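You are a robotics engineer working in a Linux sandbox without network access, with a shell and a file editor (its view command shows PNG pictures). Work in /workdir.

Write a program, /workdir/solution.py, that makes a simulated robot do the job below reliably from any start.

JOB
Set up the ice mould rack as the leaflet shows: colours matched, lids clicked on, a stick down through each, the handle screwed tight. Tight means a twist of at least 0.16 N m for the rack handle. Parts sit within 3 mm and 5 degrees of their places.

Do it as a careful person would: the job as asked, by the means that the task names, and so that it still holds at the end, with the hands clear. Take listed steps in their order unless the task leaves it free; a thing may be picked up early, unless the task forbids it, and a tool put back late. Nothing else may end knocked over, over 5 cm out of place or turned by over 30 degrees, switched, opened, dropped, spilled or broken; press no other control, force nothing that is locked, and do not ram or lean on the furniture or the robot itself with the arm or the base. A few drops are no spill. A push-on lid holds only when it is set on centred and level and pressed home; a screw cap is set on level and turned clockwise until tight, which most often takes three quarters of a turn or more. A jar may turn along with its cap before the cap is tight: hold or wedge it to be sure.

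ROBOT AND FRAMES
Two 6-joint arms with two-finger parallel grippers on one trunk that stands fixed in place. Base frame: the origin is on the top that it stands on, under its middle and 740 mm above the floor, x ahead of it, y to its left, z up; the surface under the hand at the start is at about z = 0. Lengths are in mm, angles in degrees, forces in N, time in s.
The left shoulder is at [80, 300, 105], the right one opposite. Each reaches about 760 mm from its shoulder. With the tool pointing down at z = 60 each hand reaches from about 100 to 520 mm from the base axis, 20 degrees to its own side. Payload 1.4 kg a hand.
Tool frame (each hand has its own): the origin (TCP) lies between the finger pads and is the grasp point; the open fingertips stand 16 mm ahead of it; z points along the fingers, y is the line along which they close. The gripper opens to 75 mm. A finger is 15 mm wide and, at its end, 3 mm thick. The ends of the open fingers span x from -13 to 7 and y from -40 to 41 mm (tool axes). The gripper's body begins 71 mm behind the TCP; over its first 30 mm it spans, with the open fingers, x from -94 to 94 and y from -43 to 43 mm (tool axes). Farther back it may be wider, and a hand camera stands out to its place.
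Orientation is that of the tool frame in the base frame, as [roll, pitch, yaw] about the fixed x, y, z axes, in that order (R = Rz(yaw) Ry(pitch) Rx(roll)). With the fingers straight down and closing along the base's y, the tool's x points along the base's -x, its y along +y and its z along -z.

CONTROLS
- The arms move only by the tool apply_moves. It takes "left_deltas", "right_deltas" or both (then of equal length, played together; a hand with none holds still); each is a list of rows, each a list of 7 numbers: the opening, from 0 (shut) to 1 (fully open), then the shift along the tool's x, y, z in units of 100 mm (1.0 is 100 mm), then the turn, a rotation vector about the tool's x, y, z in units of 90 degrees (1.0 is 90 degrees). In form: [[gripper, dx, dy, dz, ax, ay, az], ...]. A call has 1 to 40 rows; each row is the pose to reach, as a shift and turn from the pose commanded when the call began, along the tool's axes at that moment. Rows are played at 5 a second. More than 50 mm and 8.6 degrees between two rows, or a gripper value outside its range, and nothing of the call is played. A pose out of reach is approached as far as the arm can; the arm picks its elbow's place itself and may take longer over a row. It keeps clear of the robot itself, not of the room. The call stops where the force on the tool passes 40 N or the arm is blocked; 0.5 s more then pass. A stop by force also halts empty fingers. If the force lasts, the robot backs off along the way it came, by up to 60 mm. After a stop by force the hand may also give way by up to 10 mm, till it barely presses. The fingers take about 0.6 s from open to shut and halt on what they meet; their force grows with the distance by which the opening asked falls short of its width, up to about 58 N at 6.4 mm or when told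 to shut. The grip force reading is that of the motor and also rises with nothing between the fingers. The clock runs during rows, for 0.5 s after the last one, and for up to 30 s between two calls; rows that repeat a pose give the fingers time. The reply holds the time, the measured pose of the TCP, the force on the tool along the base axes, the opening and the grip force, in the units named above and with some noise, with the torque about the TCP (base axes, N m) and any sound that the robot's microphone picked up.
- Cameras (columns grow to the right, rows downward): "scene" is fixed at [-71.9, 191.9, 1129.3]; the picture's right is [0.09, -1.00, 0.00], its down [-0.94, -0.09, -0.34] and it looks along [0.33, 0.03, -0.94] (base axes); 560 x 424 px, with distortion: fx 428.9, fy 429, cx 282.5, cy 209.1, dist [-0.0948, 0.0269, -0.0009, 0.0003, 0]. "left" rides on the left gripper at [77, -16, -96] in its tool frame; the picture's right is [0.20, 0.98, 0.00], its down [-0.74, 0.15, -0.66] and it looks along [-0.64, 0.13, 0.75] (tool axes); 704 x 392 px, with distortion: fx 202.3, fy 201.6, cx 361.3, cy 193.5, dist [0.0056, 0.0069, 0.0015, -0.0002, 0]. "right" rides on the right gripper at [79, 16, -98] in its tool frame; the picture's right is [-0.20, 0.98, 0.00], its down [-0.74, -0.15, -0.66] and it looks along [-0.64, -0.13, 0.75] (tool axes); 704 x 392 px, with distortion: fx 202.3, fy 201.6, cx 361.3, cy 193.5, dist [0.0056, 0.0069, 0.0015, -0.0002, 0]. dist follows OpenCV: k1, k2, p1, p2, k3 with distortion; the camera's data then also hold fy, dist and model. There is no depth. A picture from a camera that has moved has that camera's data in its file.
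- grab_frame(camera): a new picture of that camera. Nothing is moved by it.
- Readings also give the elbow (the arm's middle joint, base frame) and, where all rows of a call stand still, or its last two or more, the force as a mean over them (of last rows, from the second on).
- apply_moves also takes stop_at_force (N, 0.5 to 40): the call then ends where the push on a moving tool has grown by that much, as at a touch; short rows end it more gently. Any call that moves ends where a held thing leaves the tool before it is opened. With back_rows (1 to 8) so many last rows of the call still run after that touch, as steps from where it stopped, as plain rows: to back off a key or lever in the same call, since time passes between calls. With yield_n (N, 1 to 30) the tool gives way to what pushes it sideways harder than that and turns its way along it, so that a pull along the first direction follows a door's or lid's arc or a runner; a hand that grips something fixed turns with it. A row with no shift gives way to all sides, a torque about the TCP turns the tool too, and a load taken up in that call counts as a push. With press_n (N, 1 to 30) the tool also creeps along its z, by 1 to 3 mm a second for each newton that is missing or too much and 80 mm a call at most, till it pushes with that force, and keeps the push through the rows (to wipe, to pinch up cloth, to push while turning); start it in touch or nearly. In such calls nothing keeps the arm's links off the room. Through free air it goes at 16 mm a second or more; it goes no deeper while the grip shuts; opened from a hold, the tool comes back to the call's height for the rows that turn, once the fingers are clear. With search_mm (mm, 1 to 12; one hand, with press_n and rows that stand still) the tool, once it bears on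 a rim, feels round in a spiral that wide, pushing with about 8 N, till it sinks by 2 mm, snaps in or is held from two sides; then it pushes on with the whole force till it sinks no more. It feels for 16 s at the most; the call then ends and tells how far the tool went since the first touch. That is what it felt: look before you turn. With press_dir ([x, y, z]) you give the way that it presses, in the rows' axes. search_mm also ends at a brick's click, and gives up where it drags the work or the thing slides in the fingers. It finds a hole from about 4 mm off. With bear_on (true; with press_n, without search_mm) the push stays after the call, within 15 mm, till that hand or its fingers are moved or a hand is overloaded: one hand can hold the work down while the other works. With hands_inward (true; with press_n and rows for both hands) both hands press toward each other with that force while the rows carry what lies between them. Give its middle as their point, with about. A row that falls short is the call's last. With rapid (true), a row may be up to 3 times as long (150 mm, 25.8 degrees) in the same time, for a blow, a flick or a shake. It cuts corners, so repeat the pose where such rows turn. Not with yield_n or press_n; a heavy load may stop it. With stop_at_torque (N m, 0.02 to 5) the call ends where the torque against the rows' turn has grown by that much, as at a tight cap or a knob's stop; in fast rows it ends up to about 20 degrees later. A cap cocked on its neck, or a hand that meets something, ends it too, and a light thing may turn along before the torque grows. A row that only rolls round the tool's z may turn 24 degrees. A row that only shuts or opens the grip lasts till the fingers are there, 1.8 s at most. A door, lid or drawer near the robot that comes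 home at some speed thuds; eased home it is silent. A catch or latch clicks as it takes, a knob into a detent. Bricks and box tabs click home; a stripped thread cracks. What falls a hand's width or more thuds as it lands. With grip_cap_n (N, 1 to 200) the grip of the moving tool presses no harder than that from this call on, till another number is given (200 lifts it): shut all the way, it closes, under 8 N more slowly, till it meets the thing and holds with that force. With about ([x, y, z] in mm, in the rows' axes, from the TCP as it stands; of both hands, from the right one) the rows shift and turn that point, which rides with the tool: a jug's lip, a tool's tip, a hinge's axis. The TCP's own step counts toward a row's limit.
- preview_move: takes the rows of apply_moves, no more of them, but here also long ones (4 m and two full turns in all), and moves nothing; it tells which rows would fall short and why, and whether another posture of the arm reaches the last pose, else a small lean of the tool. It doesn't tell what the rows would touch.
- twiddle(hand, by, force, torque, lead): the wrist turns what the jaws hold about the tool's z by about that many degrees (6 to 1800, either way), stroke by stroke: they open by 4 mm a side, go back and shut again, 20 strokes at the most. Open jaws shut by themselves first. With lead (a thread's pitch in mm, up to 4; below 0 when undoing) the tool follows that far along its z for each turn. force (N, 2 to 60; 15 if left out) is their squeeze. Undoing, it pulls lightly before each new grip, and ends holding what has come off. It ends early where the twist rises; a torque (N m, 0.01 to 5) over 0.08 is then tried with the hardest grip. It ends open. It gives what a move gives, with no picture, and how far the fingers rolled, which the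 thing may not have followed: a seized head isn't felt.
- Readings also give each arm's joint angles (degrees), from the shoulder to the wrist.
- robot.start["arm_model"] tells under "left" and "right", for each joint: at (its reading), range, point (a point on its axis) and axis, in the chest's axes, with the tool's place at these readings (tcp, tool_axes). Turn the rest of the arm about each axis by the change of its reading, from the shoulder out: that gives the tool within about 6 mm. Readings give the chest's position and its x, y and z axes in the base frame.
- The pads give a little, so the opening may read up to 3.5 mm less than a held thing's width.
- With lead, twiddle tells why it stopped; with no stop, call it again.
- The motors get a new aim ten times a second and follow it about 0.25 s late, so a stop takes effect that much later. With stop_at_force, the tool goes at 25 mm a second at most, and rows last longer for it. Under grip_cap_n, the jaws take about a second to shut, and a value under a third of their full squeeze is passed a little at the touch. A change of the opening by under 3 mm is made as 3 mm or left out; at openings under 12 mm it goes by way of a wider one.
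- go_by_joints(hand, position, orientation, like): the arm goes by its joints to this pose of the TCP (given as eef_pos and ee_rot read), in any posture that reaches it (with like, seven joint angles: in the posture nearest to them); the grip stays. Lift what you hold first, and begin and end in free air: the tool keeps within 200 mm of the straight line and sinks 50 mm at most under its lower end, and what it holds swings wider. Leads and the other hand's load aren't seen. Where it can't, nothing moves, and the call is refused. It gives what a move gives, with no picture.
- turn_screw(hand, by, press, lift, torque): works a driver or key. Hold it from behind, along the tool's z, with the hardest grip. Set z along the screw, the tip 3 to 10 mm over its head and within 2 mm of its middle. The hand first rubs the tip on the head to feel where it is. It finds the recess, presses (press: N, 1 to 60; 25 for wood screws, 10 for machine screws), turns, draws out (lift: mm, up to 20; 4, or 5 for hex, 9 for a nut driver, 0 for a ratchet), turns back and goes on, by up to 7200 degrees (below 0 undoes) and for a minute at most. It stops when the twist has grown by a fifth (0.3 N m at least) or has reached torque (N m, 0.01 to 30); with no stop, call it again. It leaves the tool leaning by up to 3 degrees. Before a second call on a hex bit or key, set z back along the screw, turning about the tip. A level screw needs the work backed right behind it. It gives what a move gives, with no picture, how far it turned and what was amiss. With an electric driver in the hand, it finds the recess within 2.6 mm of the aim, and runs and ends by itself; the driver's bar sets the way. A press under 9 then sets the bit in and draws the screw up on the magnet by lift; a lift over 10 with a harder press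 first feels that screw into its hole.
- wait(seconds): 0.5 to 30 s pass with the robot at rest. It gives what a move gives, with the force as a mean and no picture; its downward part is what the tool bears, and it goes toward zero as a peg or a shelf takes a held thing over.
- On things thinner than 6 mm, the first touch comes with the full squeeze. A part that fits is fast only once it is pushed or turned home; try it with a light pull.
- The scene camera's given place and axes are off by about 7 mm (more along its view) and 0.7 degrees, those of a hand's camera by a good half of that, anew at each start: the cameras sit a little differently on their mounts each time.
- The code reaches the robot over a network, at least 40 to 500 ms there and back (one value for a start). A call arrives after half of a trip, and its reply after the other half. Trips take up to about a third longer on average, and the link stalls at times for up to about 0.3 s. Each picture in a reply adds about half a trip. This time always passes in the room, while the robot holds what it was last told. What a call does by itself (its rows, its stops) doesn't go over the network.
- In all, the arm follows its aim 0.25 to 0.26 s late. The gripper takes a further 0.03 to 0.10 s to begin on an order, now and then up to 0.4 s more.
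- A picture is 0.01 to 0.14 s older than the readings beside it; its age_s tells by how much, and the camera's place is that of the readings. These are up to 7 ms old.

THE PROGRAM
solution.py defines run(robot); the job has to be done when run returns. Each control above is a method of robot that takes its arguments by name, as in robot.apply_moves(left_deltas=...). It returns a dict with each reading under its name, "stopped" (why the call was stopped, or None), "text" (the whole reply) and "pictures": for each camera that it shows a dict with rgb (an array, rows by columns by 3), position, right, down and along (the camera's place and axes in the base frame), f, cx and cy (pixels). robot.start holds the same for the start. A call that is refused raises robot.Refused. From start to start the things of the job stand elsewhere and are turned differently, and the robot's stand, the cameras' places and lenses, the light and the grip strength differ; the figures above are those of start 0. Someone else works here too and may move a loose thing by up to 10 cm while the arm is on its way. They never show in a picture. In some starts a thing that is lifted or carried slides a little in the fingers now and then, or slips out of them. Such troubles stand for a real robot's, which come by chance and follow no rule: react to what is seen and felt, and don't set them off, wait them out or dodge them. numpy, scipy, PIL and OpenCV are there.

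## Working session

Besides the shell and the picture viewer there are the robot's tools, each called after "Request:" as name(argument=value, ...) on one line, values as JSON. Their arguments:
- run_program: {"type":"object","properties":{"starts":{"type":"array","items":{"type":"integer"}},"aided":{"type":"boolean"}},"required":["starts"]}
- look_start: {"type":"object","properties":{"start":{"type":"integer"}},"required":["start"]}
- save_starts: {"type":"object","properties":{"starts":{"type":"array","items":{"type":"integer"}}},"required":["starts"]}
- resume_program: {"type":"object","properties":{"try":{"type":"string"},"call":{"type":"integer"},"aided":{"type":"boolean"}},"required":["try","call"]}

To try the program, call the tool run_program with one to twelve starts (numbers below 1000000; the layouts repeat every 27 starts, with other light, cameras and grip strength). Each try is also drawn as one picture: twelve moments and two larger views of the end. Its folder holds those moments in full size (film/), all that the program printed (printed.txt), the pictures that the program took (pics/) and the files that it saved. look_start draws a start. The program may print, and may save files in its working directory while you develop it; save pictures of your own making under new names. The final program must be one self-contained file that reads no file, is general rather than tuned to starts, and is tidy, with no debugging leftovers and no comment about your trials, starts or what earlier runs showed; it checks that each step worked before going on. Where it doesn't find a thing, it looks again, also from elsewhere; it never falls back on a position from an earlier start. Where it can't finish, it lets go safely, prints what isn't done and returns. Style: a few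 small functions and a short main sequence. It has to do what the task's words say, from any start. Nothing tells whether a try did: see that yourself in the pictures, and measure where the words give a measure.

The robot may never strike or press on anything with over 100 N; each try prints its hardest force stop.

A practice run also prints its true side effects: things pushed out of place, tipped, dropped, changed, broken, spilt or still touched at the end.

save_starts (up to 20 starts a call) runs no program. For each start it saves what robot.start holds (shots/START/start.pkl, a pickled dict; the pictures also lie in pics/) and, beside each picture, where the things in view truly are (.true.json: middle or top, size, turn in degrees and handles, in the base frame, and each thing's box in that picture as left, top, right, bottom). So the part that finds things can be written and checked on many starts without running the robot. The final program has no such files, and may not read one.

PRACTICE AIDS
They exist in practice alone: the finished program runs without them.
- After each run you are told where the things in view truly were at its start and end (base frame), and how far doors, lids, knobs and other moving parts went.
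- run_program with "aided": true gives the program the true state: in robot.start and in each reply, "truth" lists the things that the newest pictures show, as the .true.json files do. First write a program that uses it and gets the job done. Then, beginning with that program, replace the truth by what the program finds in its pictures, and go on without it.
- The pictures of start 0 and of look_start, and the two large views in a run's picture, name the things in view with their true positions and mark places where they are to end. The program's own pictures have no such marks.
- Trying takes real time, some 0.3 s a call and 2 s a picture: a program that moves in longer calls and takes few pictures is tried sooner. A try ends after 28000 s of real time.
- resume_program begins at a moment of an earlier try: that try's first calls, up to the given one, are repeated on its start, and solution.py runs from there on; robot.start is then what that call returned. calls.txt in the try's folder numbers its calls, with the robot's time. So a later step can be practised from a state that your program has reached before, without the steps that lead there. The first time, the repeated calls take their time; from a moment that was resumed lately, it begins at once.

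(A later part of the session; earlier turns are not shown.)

```bash
cd /workdir/dev/src; cat n_job.py
```

```text
# ---------------------------------------------------------------- taking a part

def relocate(scene, arm, part, views):
    """Looks all round the place where a loose part was."""
    views = views + scene.look_round(arm, part.middle)
    if isinstance(part, Stick):
        scene.update_sticks(views)
    else:
        scene.update_parts(views, [part.colour], part.middle)
    log('relocated', ' | '.join(f'{p} {p.middle.round().astype(int)} t{p.tilt:.0f} {p.score:.2f}' for p in scene.loose() if p.colour == part.colour))


def watch(scene, arm, view):
    """Makes sure that the loose parts near by are still where they were."""
    for part in scene.loose((Mould, Lid, Handle)):
        if part.score > SURE and np.linalg.norm((part.middle - view.tool[:3, 3])[:2]) < 220 and part is not arm.held and not part.checked:
            part.others = Obstacles(scene.solids(part))
            colouring = part.colouring(view)
            if colouring is not None and colouring < 0.1 and all(np.linalg.norm(part.middle - spot) > 20 for spot in scene.doubted):
                scene.doubted.append(part.middle)
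                log('gone', part, part.middle, colouring)
                relocate(scene, arm, part, [view])
                raise Trouble(f"the {part} seemed to be gone")


def check(scene, arm, part, R=None):
    """Looks at a loose part from near by, and all round it if it is not as expected."""
    azimuth = heading(part.middle - arm.base)
    if isinstance(part, Stick) and R is not None:
        R = leaning(azimuth, 10, wrap(heading(R[:, 1]) - azimuth, 180))
    R = leaning(azimuth, 10) if R is None else R
    part.sighting = None
    view = scene.look_at(arm, apply(part.place, part.focus * Z), R)
    part.score = scene.examine(part, [view])
    log('check', part, part.middle, part.tilt, part.score)
    if part.score <= 0.5:
        return relocate(scene, arm, part, [view])
    part.checked = True
    part.orient(view)
    scene.table.forget(Obstacles(part.solids()))
    watch(scene, arm, view)


def pick(scene, arm, part, grasp, tool):
    """Takes a part and lifts it."""
    grip, part.checked = inv(tool) @ part.place, False
    scene.go(arm, up(part.rises[0]) @ tool)
    old = part.place
    if part.sighting is None:
        score = scene.examine(part, [arm.look()], np.minimum(part.freedom(), [4, 4, 1.5, 1.5, 1.5, 4]), (5, 3, 2))
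    else:
        score = scene.examine(part, [view := arm.look(), part.sighting]) and part.likeness([view]) or 0
    log('hover', part, gap(old, part.place), score)
    if score < 0.25:
        raise Trouble(f"the {part} is not where it was")
    tool, out = part.place @ inv(grip), pull(scene, part)
    arm.straight(up(8) @ tool)
    arm.settle(up(8) @ tool)
    arm.straight(up(-2 * isinstance(part, Lid)) @ tool, free=False)
    arm.shut(grasp.squeeze)
    log('shut', arm.width, grasp.width, gap(arm.tool, tool), arm.force)
    if abs(arm.width - grasp.width + 1) > 3.5 or arm.width < 0.6:
        arm.open(grasp.opening)
        arm.straight(up(part.rises[0]) @ arm.tool)
        raise Trouble(f"the {part} was not caught")
    arm.held, arm.grip = part, nudged(np.eye(4), gap(arm.tool, tool) * (1, 0, not isinstance(part, Lid), 0, 1, 0)) @ grip
    part.sighting = None
    if out.any():
        arm.straight(shift(out + 3 * Z) @ tool, free=False)
    arm.straight(shift(out + part.rises[0] * Z) @ tool)


def feel_grip(scene, arm, view):
    """Corrects where the held part sits in the fingers."""
    old = arm.grip
    score = scene.examine(arm.held, [view], [3, 0.7, 0.4 if isinstance(arm.held, Handle) else 2, 1, 3, 1], (8, 5, 3, 2), view.tool)
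    arm.grip = inv(view.tool) @ arm.held.place
    log('in hand', gap(np.eye(4), arm.grip @ inv(old)), score)


def let_go(arm, place):
    part, arm.held = arm.held, None
    part.place, part.oriented = place, False
    arm.push((0, 0, 0), 0)
    arm.open(min(arm.width + 17, 75))
    with suppress(Trouble):
        arm.straight(up(part.rises[0]) @ arm.tool)


def touch_down(scene, arm, tool):
    """Brings the held part down on the table, after a look at the spot."""
    part = arm.held
    watch(scene, arm, scene.look_at(arm, (tool @ arm.grip)[:3, 3], tool[:3, :3], 150))
    scene.go(arm, up(part.rises[0]) @ tool)
    arm.straight(up(-2) @ tool, free=False, mm=7)
    log('touch down', part, (tool @ arm.grip)[:3, 3], gap(arm.tool, tool), arm.force)


def swings(scene, arm, share):
    """Ways to swing the fingers round the knob of the handle while it stands on the table, as tool poses at these shares of the way."""
    knob, lean = apply(arm.grip, KNOB * Z), lean_of(arm.grip)
    leans = lean + 1.15 * (-22 - lean) * share
    grips = pinch(KNOB, 0, leans) @ shift(-knob)
    spots = np.reshape([spot for spot in free_spots(scene, arm.held, 25) if not spot[2] and spot[0] > 20], (-1, 1, 1, 1, 3))
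    tilts = np.outer((0, 8, 16), 1 - share)
    return (pose(spin(Z, ANY_WAY)[:, None, None] @ spin(Y, tilts), spots) @ grips).reshape(-1, len(share), 4, 4)


def swing(scene, arm):
    """Stands the handle on the table, and swings the loosened fingers round its knob till they hold it from above."""
    part, knob = arm.held, apply(arm.grip, KNOB * Z)
    tools = swings(scene, arm, np.linspace(0, 1, 9))
    q = arm.joints_for(np.concatenate([tools, up(25) @ tools[:, ::8]], 1))
    tools, q = (column[slack(q).min(1) > 4] for column in (tools, q))
    if not len(tools):
        return
    cost = 6 * ramp(arm.room(q[:, :9:4], scene.obstacles(arm), arm.width).min(1), 20, 4) + abs(q[:, 0, 4:]).sum(1) / 60 + ramp(q[:, 0, 2], 70, 20)
    cost += 1 - ((tools[:, 0] @ arm.grip)[:, 2, 2] - 0.96) / 0.04
    if cost.min() >= 6:
        return
    tools, q = tools[cost.argmin()], q[cost.argmin(), :9]
    log('swing', lean_of(arm.grip), (tools[0] @ arm.grip)[:3, 3], tilt_of(tools[0] @ arm.grip), q[0], cost.min())
    touch_down(scene, arm, tools[0])
    arm.shut(13)
    log('stands', apply(arm.tool, arm.grip[:3, 3]), arm.force)
    arm.send(along([arm.aim] + [arm.loaded(one, knob, 5) for one in q], 12, 3))
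    arm.shut(part.squeeze)
    standing, arm.grip = arm.tool, inv(tools[-1]) @ tools[0] @ arm.grip
    log('swung', apply(arm.tool, knob) - apply(tools[-1], knob), arm.force, arm.width)
    arm.straight(up(25) @ arm.tool)
    view = arm.look()
    x, lean = grid(np.arange(-12, 12.1, 1), np.arange(-50, 10, 0.7)).reshape(-1, 2).T
    places = standing @ shift(np.outer(x, X) + knob) @ inv(pinch(KNOB, 0, lean))
    places[:, 2, 3] = 7 * np.hypot(places[:, 0, 2], places[:, 1, 2])
    part.place = view.tool @ shift(knob * (1, 1, 0.5)) @ inv(pinch(KNOB, 0, -22))
    part.search(view, view.tool @ inv(standing) @ places)
    arm.grip = inv(view.tool) @ part.place
    log('found', lean_of(arm.grip), apply(arm.grip, 105 * Z), arm.grip[:3, 3], part.agreement(view))
    feel_grip(scene, arm, view)


# ---------------------------------------------------------------- putting a part in the rack

def track_rack(scene, arm, view):
    """Corrects where the rack is, and looks round for it if it is not there."""
    old = scene.rack.place
    score = scene.examine(scene.rack, [view])
    log('rack', gap(old, scene.rack.place), score)
    if score < 0.3:
        tops = [80 * (hole in scene.seated(Lid)) or 74 * (hole in scene.seated(Mould)) for hole in range(6)]
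        views = scene.look_round(arm, scene.rack.middle)
        scene.move_rack(max((search_rack(view, tops) for view in views), key=lambda found: found[0])[1])
        scene.examine(scene.rack, views)
        raise Trouble("the rack has been moved")


def aim_at(scene, arm, hole, tool):
    """Brings the held part over a hole, looks at both, and gives the tool's pose for the part's release there."""
    part = arm.held
    turned = scene.rack.place[:3, :3].T @ (tool @ arm.grip)[:3, :3]
    scene.go(arm, up(part.rises[1]) @ tool)
    view = arm.look()
    old = scene.rack.place
    score = scene.examine(scene.rack, [view], [3, 3, 1, 0.01, 0.01, 0.7], (4, 3, 2))
    log('rack near', gap(old, scene.rack.place), score)
    if score < 0.3:
        raise Trouble("the rack is not where it was")
    feel_grip(scene, arm, view)
    log('truly', part.middle, truths(part.middle))
    return pose(scene.rack.place[:3, :3] @ turned, scene.rack.seat_for(part, hole, part.release)[:3, 3]) @ inv(arm.grip)


def height(arm, tool):
    """How far the held part's foot is above where this tool pose would have it."""
    return ((arm.tool - tool) @ arm.grip)[2, 3]


def lower(arm, tool, start, end):
    """Lines the held part up so high over its release, lowers it to another height, and tells how far it stays above that."""
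    foot = arm.grip[:3, 3]
    arm.straight(up(start) @ tool)
    arm.settle(up(start) @ tool, foot)
    first = apply(arm.tool, foot) - apply(tool, foot)
    arm.straight(up(end) @ tool, free=False, mm=7)
    log('lowered', first, apply(arm.tool, foot) - apply(tool, foot), arm.force)
    return height(arm, tool) - end


def put_mould(scene, arm, tool):
    return lower(arm, tool, 48, 0) < 6


def hook(scene, arm, tool):
    """Tilts the held lid, hooks its skirt over the mould's rim, and levels it."""
    foot = apply(tool, arm.grip[:3, 3])
    stages = ((14, 6, 20), (14, 6, 8), (14, -3.5, 7), (0, -2.5, 4), (0, 0, -2))
    ways = np.array([[shift(foot + aside * way + rise * Z) @ pose(spin(np.cross(Z, way), tilt)) @ shift(-foot) @ tool for tilt, aside, rise in stages]
                     for way in circle(1, n=8)])
    q = arm.joints_for(ways[:, :3])
    under = [mould for mould in scene.seated(Mould).values() if np.linalg.norm((mould.middle - foot)[:2]) < 10]
    spare = np.minimum(slack(q), arm.room(q, scene.obstacles(arm, *under), arm.width) + 3).min(1)
    if spare.max() < 0.5:
        return lower(arm, tool, 11, -2)
    first, *rest = ways[(np.minimum(spare, 5) + DICE.uniform(0, 1, len(ways)) - 9 * (spare < 0.5)).argmax()]
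    arm.straight(first)
    arm.settle(first, arm.grip[:3, 3])
    for T in rest:
        arm.straight(T, free=False, mm=4)
    log('hooked', apply(arm.tool, arm.grip[:3, 3]) - foot, arm.force, spare.round())


def put_lid(scene, arm, tool):
    """Sets a lid on its mould and presses it till it clicks."""
    foot, arm.heard = arm.grip[:3, 3], ""
    hook(scene, arm, tool)
    for newtons in range(8, 39, 6):
        if "snap" in arm.heard or arm.force[2] > 33 or height(arm, tool) > 5:
            break
        arm.push(foot, newtons)
    log('pressed', newtons, apply(arm.tool, foot) - apply(tool, foot), arm.force)
    return "snap" in arm.heard


def put_stick(scene, arm, tool):
    """Feeds a stick into its slot, feeling round if the tip lands on the lid, and lets it slide down till the fingers shut on nothing above it."""
    if lower(arm, tool, 32, 14) < 3:
        arm.straight(tool, free=False)
    if height(arm, tool) > 4:
        arm.seek(arm.grip[:3, 3], 8, 8)
        log('sought', height(arm, tool))
    if height(arm, tool) > 4:
        return False
    for _ in range(3):
        arm.open(18)
        arm.straight(up(max(Stick.seat + Stick.height + 20 - arm.tool[2, 3], 0)) @ arm.tool)
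        arm.shut(arm.squeeze)
        log('slid', arm.width)
        if arm.width < 0.6:
            return True
        arm.straight(up(-15) @ arm.tool, free=False)
    return False


def tighten(arm, tool):
    """Screws the handle down stroke by stroke, bearing on it so that the rack stays put. Tells whether it has got tight."""
    knob = apply(arm.grip, KNOB * Z)
    axis = shift(*apply(tool, knob)[:2], 0)
    q = arm.joints_for(axis @ pose(spin(Z, np.arange(180, -181, -2))) @ inv(axis) @ tool)
    free = np.r_[(slack(q[:-1]) > 2) & (abs(np.diff(q, axis=0)).max(1) < 12) & (arm.own_room(q[:-1], 46) > 6), False]
    at = first = last = 90
    while free[last + 1] and last - at < 54:
        last += 1
    while first and free[first - 1] and last - first < 90:
        first -= 1
    log('strokes', first, last)
    turned = twist = 0
    while turned < 2500 and last - first > 12:
        while at < last:
            step = min(6 if twist < 0.17 else 1, last - at)
            at, turned = at + step, turned + 2 * step
            arm.send(along([arm.aim, arm.loaded(q[at] + np.clip(8 * (q[at] - arm.q), -arm.PLAY, arm.PLAY), knob, 8)], 25, 7))
            twist = arm.reply[arm.hand + "_ft_torque"][2]
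            if twist > 0.17 or at == last:
                log('turn', turned, twist, rotvec(arm.tool[:3, :3] @ arm.tool_at(arm.aim)[:3, :3].T)[2], apply(arm.tool, knob) - apply(tool, knob), arm.force, arm.width)
            if twist > TIGHT:
                return True
        arm.push(knob, 0)
        arm.open(46)
        at = last - (last - first) // 18 * 18 if last - first >= 18 else first
        arm.follow(q[at:last:3][::-1], free=False)
        arm.shut(Handle.squeeze)
        if abs(arm.width - 31) > 3:
            break
    return False


def on_stud(scene, arm):
    """Whether a picture shows the held handle's socket over the stud."""
    view = arm.look()
    scene.examine(scene.rack, [view], [3, 3, 1, 0.01, 0.01, 0.7], (4, 3, 2))
    feel_grip(scene, arm, view)
    foot = apply(inv(scene.rack.place), arm.held.place[:3, 3])
    log('on stud', foot, arm.held.tilt)
    return np.linalg.norm(foot[:2]) < 6 and foot[2] < Handle.release + 3


def put_handle(scene, arm, tool):
    """Sets the handle's socket on the stud, trying beside the first spot if it lands on top, and screws it tight."""
    foot = arm.grip[:3, 3]
    for aside in (0, 3, -3):
        aim = shift(aside * unit(tool[:3, 0] * (1, 1, 0))) @ tool
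        lower(arm, aim, 14, -2)
        arm.push(foot, 6)
        log('pushed', apply(arm.tool, foot) - apply(tool, foot), arm.force)
        if on_stud(scene, arm):
            return tighten(arm, up(apply(arm.tool, foot)[2] - apply(tool, foot)[2] - 1) @ tool)
    return False


def confirm(scene, arm, part):
    """Makes sure by sight that a mould or a lid is where it has been put in the rack."""
    def shown(views):
        seat, score = part.place, scene.examine(part, views, [1.5, 1.5, 2, 1, 1, 0.01])
        log('PLACED', part, part.hole, gap(seat, part.place), score, truths(part.middle))
        part.place = seat
        return score > 0.3
    if not isinstance(part, Plastic):
        return log('PLACED', part, part.hole)
    if not shown([scene.look_at(arm, apply(part.place, part.height * Z), arm.tool[:3, :3])]) and not shown(scene.look_round(arm, part.middle)):
        part.hole = None
        relocate(scene, arm, part, [])
        raise Trouble(f"the {part} is not in its place")


def deliver(scene, arm, wanted):
    """Puts the held part in the rack, or on the table for another grip."""
    part = arm.held
    if type(part) is scene.due() is Handle and arm.width > 20 and lean_of(arm.grip) < 30 and not part.goes_home(arm.grip, arm.width):
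        if np.isfinite(home_costs(scene, part, [6])[0, scene.workers.index(arm), 0]):
            swing(scene, arm)
    hole, tool = destination(scene, arm, wanted)
    if hole is not None:
        view = scene.look_at(arm, (scene.rack.middle + scene.rack.seat_for(part, hole, 48)[:3, 3]) / 2, tool[:3, :3], 140)
        track_rack(scene, arm, view)
    else:
        view = arm.look()
    feel_grip(scene, arm, view)
    hole, tool = destination(scene, arm, hole)
    log('deliver', part, hole, arm.joints_for(tool))
    if hole is None:
        touch_down(scene, arm, tool)
        return let_go(arm, tool @ arm.grip)
    tool = aim_at(scene, arm, hole, tool)
    if not {Mould: put_mould, Lid: put_lid, Stick: put_stick, Handle: put_handle}[type(part)](scene, arm, tool):
        arm.straight(up(part.rises[1]) @ tool)
        raise Trouble(f"the {part} did not go in")
    part.hole = hole
    let_go(arm, up(part.seat - part.release) @ tool @ arm.grip)
    confirm(scene, arm, part)


# ---------------------------------------------------------------- the job

def look_again(scene):
    """Looks over all the table for the parts that are missing."""
    scene.sweeps += 1
    views = [view for arm in scene.workers for view in sweep(scene, arm, DICE.uniform(-15, 15))]
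    scene.update_parts(views, (PURPLE, ORANGE, GREEN, STEEL))
    log('swept', ' | '.join(f'{p} {p.middle.round().astype(int)} t{p.tilt:.0f} {p.score:.2f}' for p in scene.loose(scene.due())))


def advance(scene):
    """Takes one step toward having the parts that are due in the rack, after taking out a handle that lies in it."""
    wanted = [part for part in scene.loose(Handle) if pull(scene, part).any()] or [part for part in scene.loose(scene.due()) if scene.free_holes(part)]
    sure = [part for part in wanted if part.score > SURE or part.checked]
    unchecked = sorted((part for part in wanted if not part.checked and part.looks < 3), key=lambda part: part.looks - part.score)
    way = choose(scene, sure) if sure else None
    if way is None and unchecked:
        part = unchecked[0]
        part.looks += 1
        return check(scene, sorted(scene.workers, key=lambda arm: np.linalg.norm(part.middle - arm.base))[-(part.looks == 2)], part)
    if way is None:
        log('no way', *[f'{p} {p.middle}' for p in sure])
        return look_again(scene)
    part, arm, grasp, hole = way
    log('choose', part, part.middle, part.tilt, arm.hand, part.grasps.index(grasp), hole)
    tool = reach(scene, arm, part, part.place, part.rises[0], [grasp])[1][0]
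    part.failures.append(tool)
    arm.opening = grasp.opening
    if part.checked:
        pick(scene, arm, part, grasp, tool)
        deliver(scene, arm, hole)
    else:
        check(scene, arm, part, tool[:3, :3])
        part.failures.pop()


def recover(scene):
    """Makes sure of what the hands hold after something has gone wrong."""
    for arm in scene.workers:
        if arm.held:
            width = arm.width
            arm.shut(arm.squeeze)
            log('recover', width, arm.width)
            if arm.width < 0.6:
                part, arm.held = arm.held, None
                scene.things.remove(part)
                spot = arm.tool[:3, 3]
                log('LOST', part, spot)
                scene.update_parts(scene.look_round(arm, spot), [part.colour], spot)


def assemble(scene):
    """Puts all the parts in the rack, in the leaflet's order."""
    done = vain = 0
    while scene.due() and vain < 24 and scene.sweeps < 4:
        checkpoint(scene)
        try:
            holding = [arm for arm in scene.workers if arm.held]
            deliver(scene, holding[0], None) if holding else advance(scene)
        except Trouble as trouble:
            log('TROUBLE', trouble)
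            vain += 1
            with suppress(Trouble):
                recover(scene)
        vain += 1
        if done < (count := len(scene.things) - len(scene.loose(Thing))):
            done, vain, scene.sweeps = count, 0, 0


def retire(scene):
    """Leaves what a hand still holds on the table, takes the hands clear, and tells what is not done."""
    for arm in scene.workers:
        with suppress(Trouble):
            if arm.held:
                tool = destination(scene, arm, None, home=False)[1]
                touch_down(scene, arm, tool)
                let_go(arm, tool @ arm.grip)
        with suppress(Trouble):
            scene.park(arm)
    missing = [f"{count - len(scene.seated(kind))} x {kind.__name__.lower()}" for kind, count in JOB.items() if len(scene.seated(kind)) < count]
    print("Not done: " + ", ".join(missing) if missing else "The rack is set up.")
```

```bash
cd /workdir/dev/src; cat d_arm.py e_plan.py m_ways.py
```

```text
# ---------------------------------------------------------------- moving

class Trouble(Exception):
    """A step has not worked."""


class NoWay(Trouble):
    """A move has not been begun."""


def steps(start, end, mm, degrees):
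    """Joint angles from start (left out) to end, so close together that the tool moves by this much at most."""
    tools = forward(0, np.linspace(start, end, 9))
    shifts = np.linalg.norm(np.diff(tools[:, :3, 3], axis=0), axis=1)
    turns = np.degrees(np.linalg.norm(np.diff(tools[:, :3, :3], axis=0), axis=(1, 2))) / 2 ** 0.5
    return np.linspace(start, end, 2 + int(8 * max(shifts.max() / mm, turns.max() / degrees)))[1:]


def along(points, mm, degrees):
    return np.vstack([steps(start, end, mm, degrees) for start, end in zip(points, points[1:])])


class Arm(ArmModel):
    """One arm with its hand. Poses are true ones; joint angles are those that are read."""

    PLAY = np.array([0.2, 0.48, 0.4, 0.28, 0.28, 0.25])  # how far friction keeps each joint behind its aim
    STIFFNESS = np.radians([80, 80, 80, 10, 10, 10]) * 1000  # N mm for each degree that a joint is off its aim

    def __init__(self, robot, hand):
        self.robot, self.hand, self.side = robot, hand, 1 if hand == "left" else -1
        start = self.read_pose(robot.start)
        super().__init__((60, 300 * self.side, 105), start, inv(start) @ camera_pose(robot.start["pictures"][hand]))
        self.heard = ""
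        self.read(robot.start)
        self.rest = self.joints_for(self.over(50 if hand == "left" else -25, 290, 230, 23))
        self.aim, self.trust, self.opening = self.q.copy(), np.ones(6), 75.0
        self.wood = np.ones(1)  # how warm the table has looked to its camera
        self.held = self.grip = None  # the part in the fingers, and its pose in the tool's axes
        self.squeeze = 10

    def read_pose(self, reply):
        roll, pitch, yaw = reply[self.hand + "_ee_rot"]
        return pose(spin(Z, yaw) @ spin(Y, pitch) @ spin(X, roll), reply[self.hand + "_eef_pos"])

    def read(self, reply):
        self.reply, self.q = reply, inverse(self.base, self.read_pose(reply))
        self.width, self.force = reply[self.hand + "_grip_width"], np.array(reply[self.hand + "_wrist_force"])
        self.heard += "".join(line for line in reply["text"].splitlines() if "heard" in line)

    @property
    def tool(self):
        return self.tool_at(self.q)

    @property
    def carried(self):
        return None if self.held is None else moved_balls(self.grip, self.held.balls)

    def look(self):
        if self.held:
            self.held.place = self.tool @ self.grip
        return View(self.robot.grab_frame(camera=self.hand)["pictures"][self.hand], self)

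    def send(self, aims, **options):
        """Plays rows that take the joints' aims through these angles."""
        for some in np.split(aims, range(40, len(aims), 40)):
            rows = [[self.opening / 75, *gap(forward(0, self.aim), T) / np.repeat([100, 90], 3)] for T in forward(0, some)]
            self.read(self.robot.apply_moves(**{self.hand + "_deltas": np.array(rows).tolist()}, **options))
            self.aim = some[-1].copy()
            if self.reply["stopped"] or "short by" in self.reply["text"]:
                self.aim, self.trust = self.q.copy(), np.zeros(6)
                raise Trouble(self.reply["stopped"] or "the arm fell short")

    def follow(self, path, free=True):
        """Takes the joints through these angles, with their aims leading by the play."""
        lead, aims = np.clip(self.aim - self.q, -self.PLAY, self.PLAY), [self.aim]
        for last, q in zip([self.q, *path], path):
            lead = np.clip(lead + 8 * (q - last), -self.PLAY, self.PLAY)
            aims.append(q + lead)
        before = self.q
        self.send(along(aims, 40, 7.5))
        if free:
            settled = (abs(self.q - before) > 2) & (abs(lead) == self.PLAY)
            self.aim -= settled * (1 - 0.8 * self.trust) * (self.aim - self.q - lead)
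            self.trust[settled] = 1

    def straight(self, T, free=True, mm=12):
        """Takes the tool along a straight line to T."""
        step = gap(self.tool, T)
        count = 1 + int(max(np.linalg.norm(step[:3]) / mm, np.linalg.norm(step[3:]) / 6))
        path = self.joints_for(np.array([nudged(self.tool, step * part) for part in np.linspace(0, 1, count + 1)[1:]]))
        if slack(path).min() < -1:
            raise NoWay("the way is out of reach")
        self.follow(path, free)

    def settle(self, T, point=(0, 0, 0), within=1.0):
        """Corrects the joints till this point of the tool is where T has it."""
        goal = self.joints_for(T)
        for attempt in range(6):
            if np.linalg.norm(apply(self.tool, point) - apply(T, point)) < within * (1 + attempt / 8) and abs(goal - self.q).max() < 0.6:
                break
            beyond = np.where(abs(goal - self.q) > 0.1, goal + 0.8 * self.PLAY * np.sign(goal - self.q), self.q)
            self.send(along([self.aim, beyond, beyond, goal], 40, 7.5))
            self.aim += np.clip(0.5 * (self.q - goal), -0.2, 0.2)

    def loaded(self, q, point, newtons, twist=0.0):
        """The aims with which this point of the tool bears down so hard at q, and twists clockwise with so many N m."""
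        tools = self.tool_at(q + 0.01 * np.eye(7, 6))
        lifts = apply(tools, [point])[:, 0, 2]
        turns = np.radians([rotvec(T[:3, :3] @ tools[6, :3, :3].T)[2] for T in tools[:6]])
        return q - (newtons * (lifts[:6] - lifts[6]) + 1000 * twist * turns) / np.radians(0.01) / self.STIFFNESS

    def push(self, point, newtons, twist=0.0):
        self.send(along([self.aim, self.loaded(self.q, point, newtons, twist)], 25, 5))

    def seek(self, point, newtons, mm):
        """Bears down with this point of the tool, and feels round till it sinks."""
        try:
            self.send(np.tile(self.aim, (2, 1)), press_n=newtons, search_mm=mm, press_dir=(-Z @ forward(0, self.aim)[:3, :3]).tolist())
        except Trouble:
            return
        self.aim, self.trust = self.loaded(self.q, point, self.force[2]), np.zeros(6)

    def open(self, width):
        self.opening = float(width)
        self.send(self.aim[None])

    def shut(self, newtons):
        self.opening, self.squeeze = 0.0, newtons
        self.send(np.tile(self.aim, (3, 1)), grip_cap_n=newtons)

    def balls(self, q, opening, carried=None):
        """The hand, the forearm and what is carried, as rows of balls for each set of joint angles."""
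        joints, tool = chain(self.foot(), q + self.errors[:6])
        finger = FINGER + (0, opening / 2, 0, 0)
        hand = [CAMERA * (1, -self.side, 1, 1), BODY, finger, finger * (1, -1, 1, 1)] + ([] if carried is None else [carried])
        links = np.stack([joints[n] + (joints[n + 1] - joints[n]) * part for n, part in ((2, 0.5), (2, 0), (1, 0.75), (1, 0.5), (1, 0.25), (1, 0))], -2)
        return np.concatenate([moved_balls(tool, np.vstack(hand)), np.insert(links, 3, 45, -1)], -2)

    def own_room(self, q, opening):
        """How far the hand keeps from where the robot stops it short of the arm's own base and upper arm."""
        joints, tool = chain(self.base * Z, q)
        finger = GUARD[:3] + (0, opening / 2, 0, 0)
        balls = moved_balls(tool, np.r_[finger, finger * (1, -1, 1, 1), GUARD[3:] * (1, self.side, 1, 1)])
        centres, (shoulder, elbow) = balls[..., :3], joints[:2, ..., None, :]
        part = np.clip(((centres - shoulder) * (elbow - shoulder)).sum(-1, keepdims=True) / UPPER ** 2, 0, 1)
        upper = np.linalg.norm(centres - shoulder - part * (elbow - shoulder), axis=-1) - 30 + 33 * part[..., 0]
        foot, post = (np.linalg.norm(centres - np.clip(centres, -corner, corner), axis=-1) for corner in np.array([(21, 86, 54), (0, 0, 51)]))
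        return (np.minimum(upper, np.minimum(foot, post - 25)) - balls[..., 3]).min(-1)

    def room(self, q, obstacles, opening, carried=None):
        return np.minimum(obstacles.clearance(self.balls(q, opening, carried)), self.own_room(q, opening) - 5)

    def solids(self):
        """The arm at rest, as the other one has to mind it."""
        joints, tool = chain(self.foot(), self.rest + self.errors[:6])
        links = [link_solid(start, end, 48) for start, end in zip(joints, joints[1:])]
        base = [(shift(*self.base[:2], 0), solid) for solid in ((0, 0, 52, 52, 0, 70), (0, 0, 46, 46, 70, 150))]
        return links + base + [(tool, (85, 35, 25, 25, -200, -55)), (tool, (30, 40, 25, 5, -55, 18))]

    def over(self, azimuth, radius, z, tilt=0.0, roll=0.0, side=0.0):
        """A tool pose, told from the arm's own base."""
        return pose(leaning(azimuth, tilt, roll, side), (*self.base[:2], z) + spin(Z, azimuth) @ (radius * X))

    def waypoints(self, ends):
        """Postures that lift the hand from both ends of a way, and high ones between them."""
        lifted = [shift(T[:3, 3] + rise * Z - back * T[:3, 2]) @ pose(spin(spin(Z, q[0]) @ Y, -lean) @ T[:3, :3]) for q, T in zip(ends, self.tool_at(ends))
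                  for rise, back in ((25, 0), (0, 35), (55, 0), (20, 60), (90, 0), (130, 0)) for lean in (0, 12, 24)]
        high = [np.r_[q[0], self.joints_for(self.over(0, radius, 235, tilt))[1:5], q[5]]
                for q in np.linspace(*ends, 4) for radius, tilt in ((210, 18), (290, 24), (420, 42))]
        return np.vstack([self.joints_for(np.array(lifted)), high])

    def route(self, goal, obstacles, wary):
        """Joint angles to pass on a way to the goal, or None. Where wary, the way keeps well clear of the obstacles; else more ways are tried."""
        carried, opening = self.carried, max(self.width, self.opening)
        ends = np.array([self.q, goal])
        rooms, places = self.room(ends, obstacles, opening, carried), forward(0, ends)[:, :3, 3]

        def clear(q):
            away = np.linalg.norm(forward(0, q)[:, None, :3, 3] - places, axis=-1)
            needed = (np.minimum(rooms, 6) - 1.5 + (0.08 if wary else 0.04) * away).min(1)
            return self.room(q, obstacles, opening, carried) >= np.minimum(needed, 14 if wary else 8)
        nodes = self.waypoints(ends)
        if not wary:
            nodes = np.r_[nodes, nodes + DICE.normal(0, 8, nodes.shape), nodes + DICE.normal(0, 20, nodes.shape)]
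        nodes = np.r_[ends, nodes[(slack(nodes) > 1.5) & clear(nodes)]]
        lengths = np.linalg.norm((nodes[:, None] - nodes) * (1, 1, 1, 0.7, 0.7, 0.4), axis=-1) + 3
        proven = np.zeros(lengths.shape, bool)
        for _ in range(700):
            ahead, path = dijkstra(lengths, indices=1, return_predecessors=True)[1], [0]
            while path[-1] > 1 or len(path) == 1:
                path.append(ahead[path[-1]])
            if path[-1] != 1:
                return None
            for a, b in zip(path, path[1:]):
                q = steps(nodes[a], nodes[b], 14, 6)
                proven[a, b] = proven[a, b] or all(clear(q[n::3]).all() for n in range(min(3, len(q))))
                if not proven[a, b]:
                    lengths[a, b] = lengths[b, a] = np.inf
                    break
            else:
                return list(nodes[path[1:]])
        return None

    def travel(self, T, obstacles):
        """Takes the tool to T through free air."""
        goal = self.joints_for(T)
        points = slack(goal) > 0 and (self.route(goal, obstacles, True) or self.route(goal, obstacles, False))
        if not points:
            raise NoWay("there is no clear way")
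        path = np.vstack([np.r_[steps(start, end, 30, 6.5), [end]] for start, end in zip([self.q, *points], points)])
        self.follow(path)
        if abs(self.q - goal).max() > 1.5:
            self.send(np.tile(self.aim, (3, 1)))
        if abs(self.q - goal).max() > 3:
            raise Trouble("the arm did not get there")


# ---------------------------------------------------------------- choosing grips

class Grasp:
    """A way to hold a part: the tool's pose in the part's axes, which may be turned about the part's upright."""

    def __init__(self, tool, turns, width, opening, squeeze, cost=0.0):
        self.turns, self.width, self.opening, self.squeeze, self.cost = turns, width, opening, squeeze, cost
        self.tools = pose(spin(Z, np.array(turns))) @ tool


def pinch(height, depth, lean, turn=0):
    """A tool pose that has this point of a part's upright so deep between the fingers, which lean about their closing line."""
    return pose(spin(Z, turn) @ spin(Y, lean) @ DOWN, height * Z) @ up(-depth)


def lean_of(grip):
    return np.degrees(np.arctan2(grip[0, 2], -grip[2, 2]))


ANY_WAY, EITHER_WAY = np.arange(0, 360, 11.25), (0, 180)
NO_GRASP = Grasp(np.eye(4), [0], 0, 0, 0, np.inf)


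def accesses(arm, grasps, place, moves, obstacles, failures=()):
    """For each grasp of a part at this place: the cost of its best tool pose that can also make these shifts, and that pose."""
    which = np.concatenate([[n] * len(grasp.tools) for n, grasp in enumerate(grasps)])
    tools = place @ np.concatenate([grasp.tools for grasp in grasps])
    q = arm.joints_for(pose(p=moves)[:, None] @ tools)
    leeway = 0 if arm.held is None else 1.5  # a part that is in the hand has to go somewhere
    spare, room = slack(q).min(0) + leeway, np.full(len(tools), -1.0)
    for opening in {grasp.opening for grasp in grasps}:
        some = (spare > 2) & np.array([grasps[n].opening == opening for n in which])
        if some.any():
            room[some] = arm.room(q[:, some], obstacles, opening).min(0) + leeway
    q = q[0]
    cost = 4 * ramp(room, 12, 1.5) ** 2 + 2 * ramp(spare, 8, 2) + ramp(q[:, 2], 50, 10) + abs(q[:, 4:]).sum(1) / 200
    cost[room < 1.5] = np.inf
    for failed in failures:
        cost += 2 * (np.linalg.norm((tools - failed)[:, :3] * (1, 1, 1, 0.02), axis=(1, 2)) < 0.6)
    best = [np.flatnonzero(which == n)[cost[which == n].argmin()] for n in range(len(grasps))]
    return cost[best] + [grasp.cost / 2 for grasp in grasps], tools[best]


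def viewpoints(arm, point, R, obstacles, distance):
    """Free tool poses, the best first, that are turned about like R and have a point well in the camera's view ahead of the fingers."""
    azimuth = heading(point - arm.base)
    roll = wrap(heading(R[:, 1]) - azimuth - 90)
    turns = np.array([spin(spin(Z, azimuth) @ Y, -lean) @ R for lean in (0, 10, 20)]
                     + [leaning(azimuth, tilt, part * np.clip(roll, -105, 105)) for part in (1, 0.5, 0) for tilt in (0, 10, 20, 30, 40, 50)])
    tools = np.concatenate([pose(turns, point - turns @ (0.15 * ahead, 0, ahead)) for ahead in (distance, 0.75 * distance, 1.5 * distance)])
    q = arm.joints_for(tools)
    room = arm.room(q, obstacles, max(arm.opening, arm.width), arm.carried)
    cost = 8 * ramp(room, 16, 0) + 3 * ramp(tools[:, 2, 3], 100, 60) + np.arange(len(q)) / 20 + 8 * (slack(q) < 3)
    return tools[np.argsort(cost)[:(cost < 8).sum()]]


# ---------------------------------------------------------------- what to take next, and where to put it

STOP = 5.0  # the cost of setting a part down on its way


def pull(scene, part):
    """The shift that draws a lying handle out from under the rack's top plate; none for other parts."""
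    if not isinstance(part, Handle) or part.tilt < 45:
        return np.zeros(3)
    shifts = np.outer(range(0, 120, 5), unit(part.place[:3, 2] * (1, 1, 0)))
    room = Obstacles(scene.rack.solids()).clearance(moved_balls(pose(p=shifts + 20 * Z) @ part.place, part.balls))
    return shifts[np.argmax(room > 4)] * (room[0] < -6)


def reach(scene, arm, part, place, rise, grasps=None):
    """For each grasp of a part at this place, its cost and its best tool pose."""
    moves = np.outer((0, 0.5, 1), rise * Z)
    if place is part.place and (out := pull(scene, part)).any():
        moves = np.r_[moves, moves + out]
    under = [mould for mould in scene.seated(Mould).values() if isinstance(part, Lid) and np.linalg.norm((mould.place - place)[:2, 3]) < 10]
    return accesses(arm, grasps or part.grasps, place, moves, scene.obstacles(arm, part, *under), part.failures)


def grasp_costs(scene, part, places):
    """The costs of each grasp by each arm for a part at each of these places."""
    return np.array([[reach(scene, arm, part, place, part.rises[0])[0] for arm in scene.workers] for place in places])


def homes(scene, part, holes):
    return [scene.rack.seat_for(part, hole, part.release) for hole in holes]


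def home_costs(scene, part, holes):
    return np.array([[reach(scene, arm, part, place, part.rises[1], part.home_grasps)[0] for arm in scene.workers] for place in homes(scene, part, holes)])


def free_spots(scene, part, radius):
    spots = scene.table.spots(Obstacles(scene.solids(part) + [solid for arm in scene.arms for solid in arm.solids()[3:5]]), radius)
    return [spot for spot in spots if 190 < np.linalg.norm((spot - scene.nearest_arm(spot).base)[:2]) < 480]


def stops(scene, part):
    """Places on the table where a part can be set down for another grip, and the cost of getting it home from each."""
    places = [place for spot in free_spots(scene, part, 42)[:14] for place in part.rests(spot, heading(spot - scene.nearest_arm(spot).base))]
    around = Obstacles(scene.solids(part), scene.table)
    places = [place for place in places if around.clearance(moved_balls(up(20) @ place, part.balls)) > 8
              and scene.table.flat(apply(place, np.outer(np.linspace(-10, part.height + 10, 9), Z)))]
    if not places:
        return [], np.zeros((0, len(scene.workers), len(part.grasps))), np.zeros(0)
    costs = grasp_costs(scene, part, places)
    home = onward = home_costs(scene, part, scene.free_holes(part)).min(0)
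    for _ in range(2):
        rest = STOP + (costs + onward).min((1, 2))
        onward = np.minimum(home, (costs + rest[:, None, None]).min(0))
    return places, costs, rest


def choose(scene, parts):
    """The part to take next, with the arm, the grasp and the hole for it. Holes that will be hard to get at later come first."""
    holes, kind = sorted({hole for part in parts for hole in scene.free_holes(part)}), type(parts[0])
    seats = [kind(scene.rack.seat_for(parts[0], hole, kind.seat)) for hole in holes]
    later = copy(scene)
    later.things = [thing for thing in scene.things if thing not in parts] + seats
    take, take_later = (np.array([grasp_costs(one, part, [part.place])[0] for part in parts]) for one in (scene, later))
    home, home_later = (np.array([home_costs(one, seat, [hole])[0] for seat, hole in zip(seats, holes)]) for one in (scene, later))
    loss = np.minimum(home_later, home + 6).clip(0, 99) - home.clip(0, 99)
    unfit = np.array([[0 if hole in part.holes() else np.inf for hole in holes] for part in parts])[..., None, None]
    ways = []
    for n, m in zip(*linear_sum_assignment(np.minimum((take_later[:, None] + home + loss / 2 + unfit).min((2, 3)), 30))):
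        total = take[n] + home[m] + unfit[n, m]
        arm, grasp = np.unravel_index(total.argmin(), total.shape)
        if np.isfinite(total.min()) and kind is scene.due():
            wait = take[n, arm, grasp] - take_later[n, arm, grasp] - loss[m, arm, grasp] - 0.2 * home[m, arm, grasp]
            ways.append((wait + 0.3 * take[n, arm, grasp] - 2 * parts[n].checked, n, arm, grasp, holes[m]))
    for n in np.argsort(take.min((1, 2))):
        if not ways:
            _, costs, rest = stops(scene, parts[n])
            total = take[n] + (costs + rest[:, None, None]).min(0, initial=np.inf)
            ways += [(0, n, *np.unravel_index(total.argmin(), total.shape), None)] * int(np.isfinite(total.min()))
    if not ways:
        return None
    _, n, arm, grasp, hole = min(ways)
    return parts[n], scene.workers[arm], parts[n].grasps[grasp], hole


def destination(scene, arm, wanted, home=True):
    """Where the held part is to go: a hole, the wanted one if it can, or None; its pose there; and the tool's."""
    part = arm.held
    holes = scene.free_holes(part) if home and type(part) is scene.due() and part.goes_home(arm.grip, arm.width) else []
    grasp = [Grasp(inv(arm.grip), part.grasps[0].turns, arm.width, arm.width + 16, arm.squeeze)]
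    ways = [(*reach(scene, arm, part, place, part.rises[1], grasp), 3 * (hole != wanted), hole) for hole, place in zip(holes, homes(scene, part, holes))]
    if not any(np.isfinite(way[0]) for way in ways):
        places, _, rest = stops(scene, part)
        ways += [(*reach(scene, arm, part, place, part.rises[0], grasp), min(more, 99), None) for place, more in zip(places, rest)]
    cost, tools, _, hole = min(ways, key=lambda way: way[0] + way[2], default=[np.inf] * 4)
    if not np.isfinite(cost):
        raise Trouble(f"the {part} cannot be put anywhere with this grip")
    return hole, tools[0]
```

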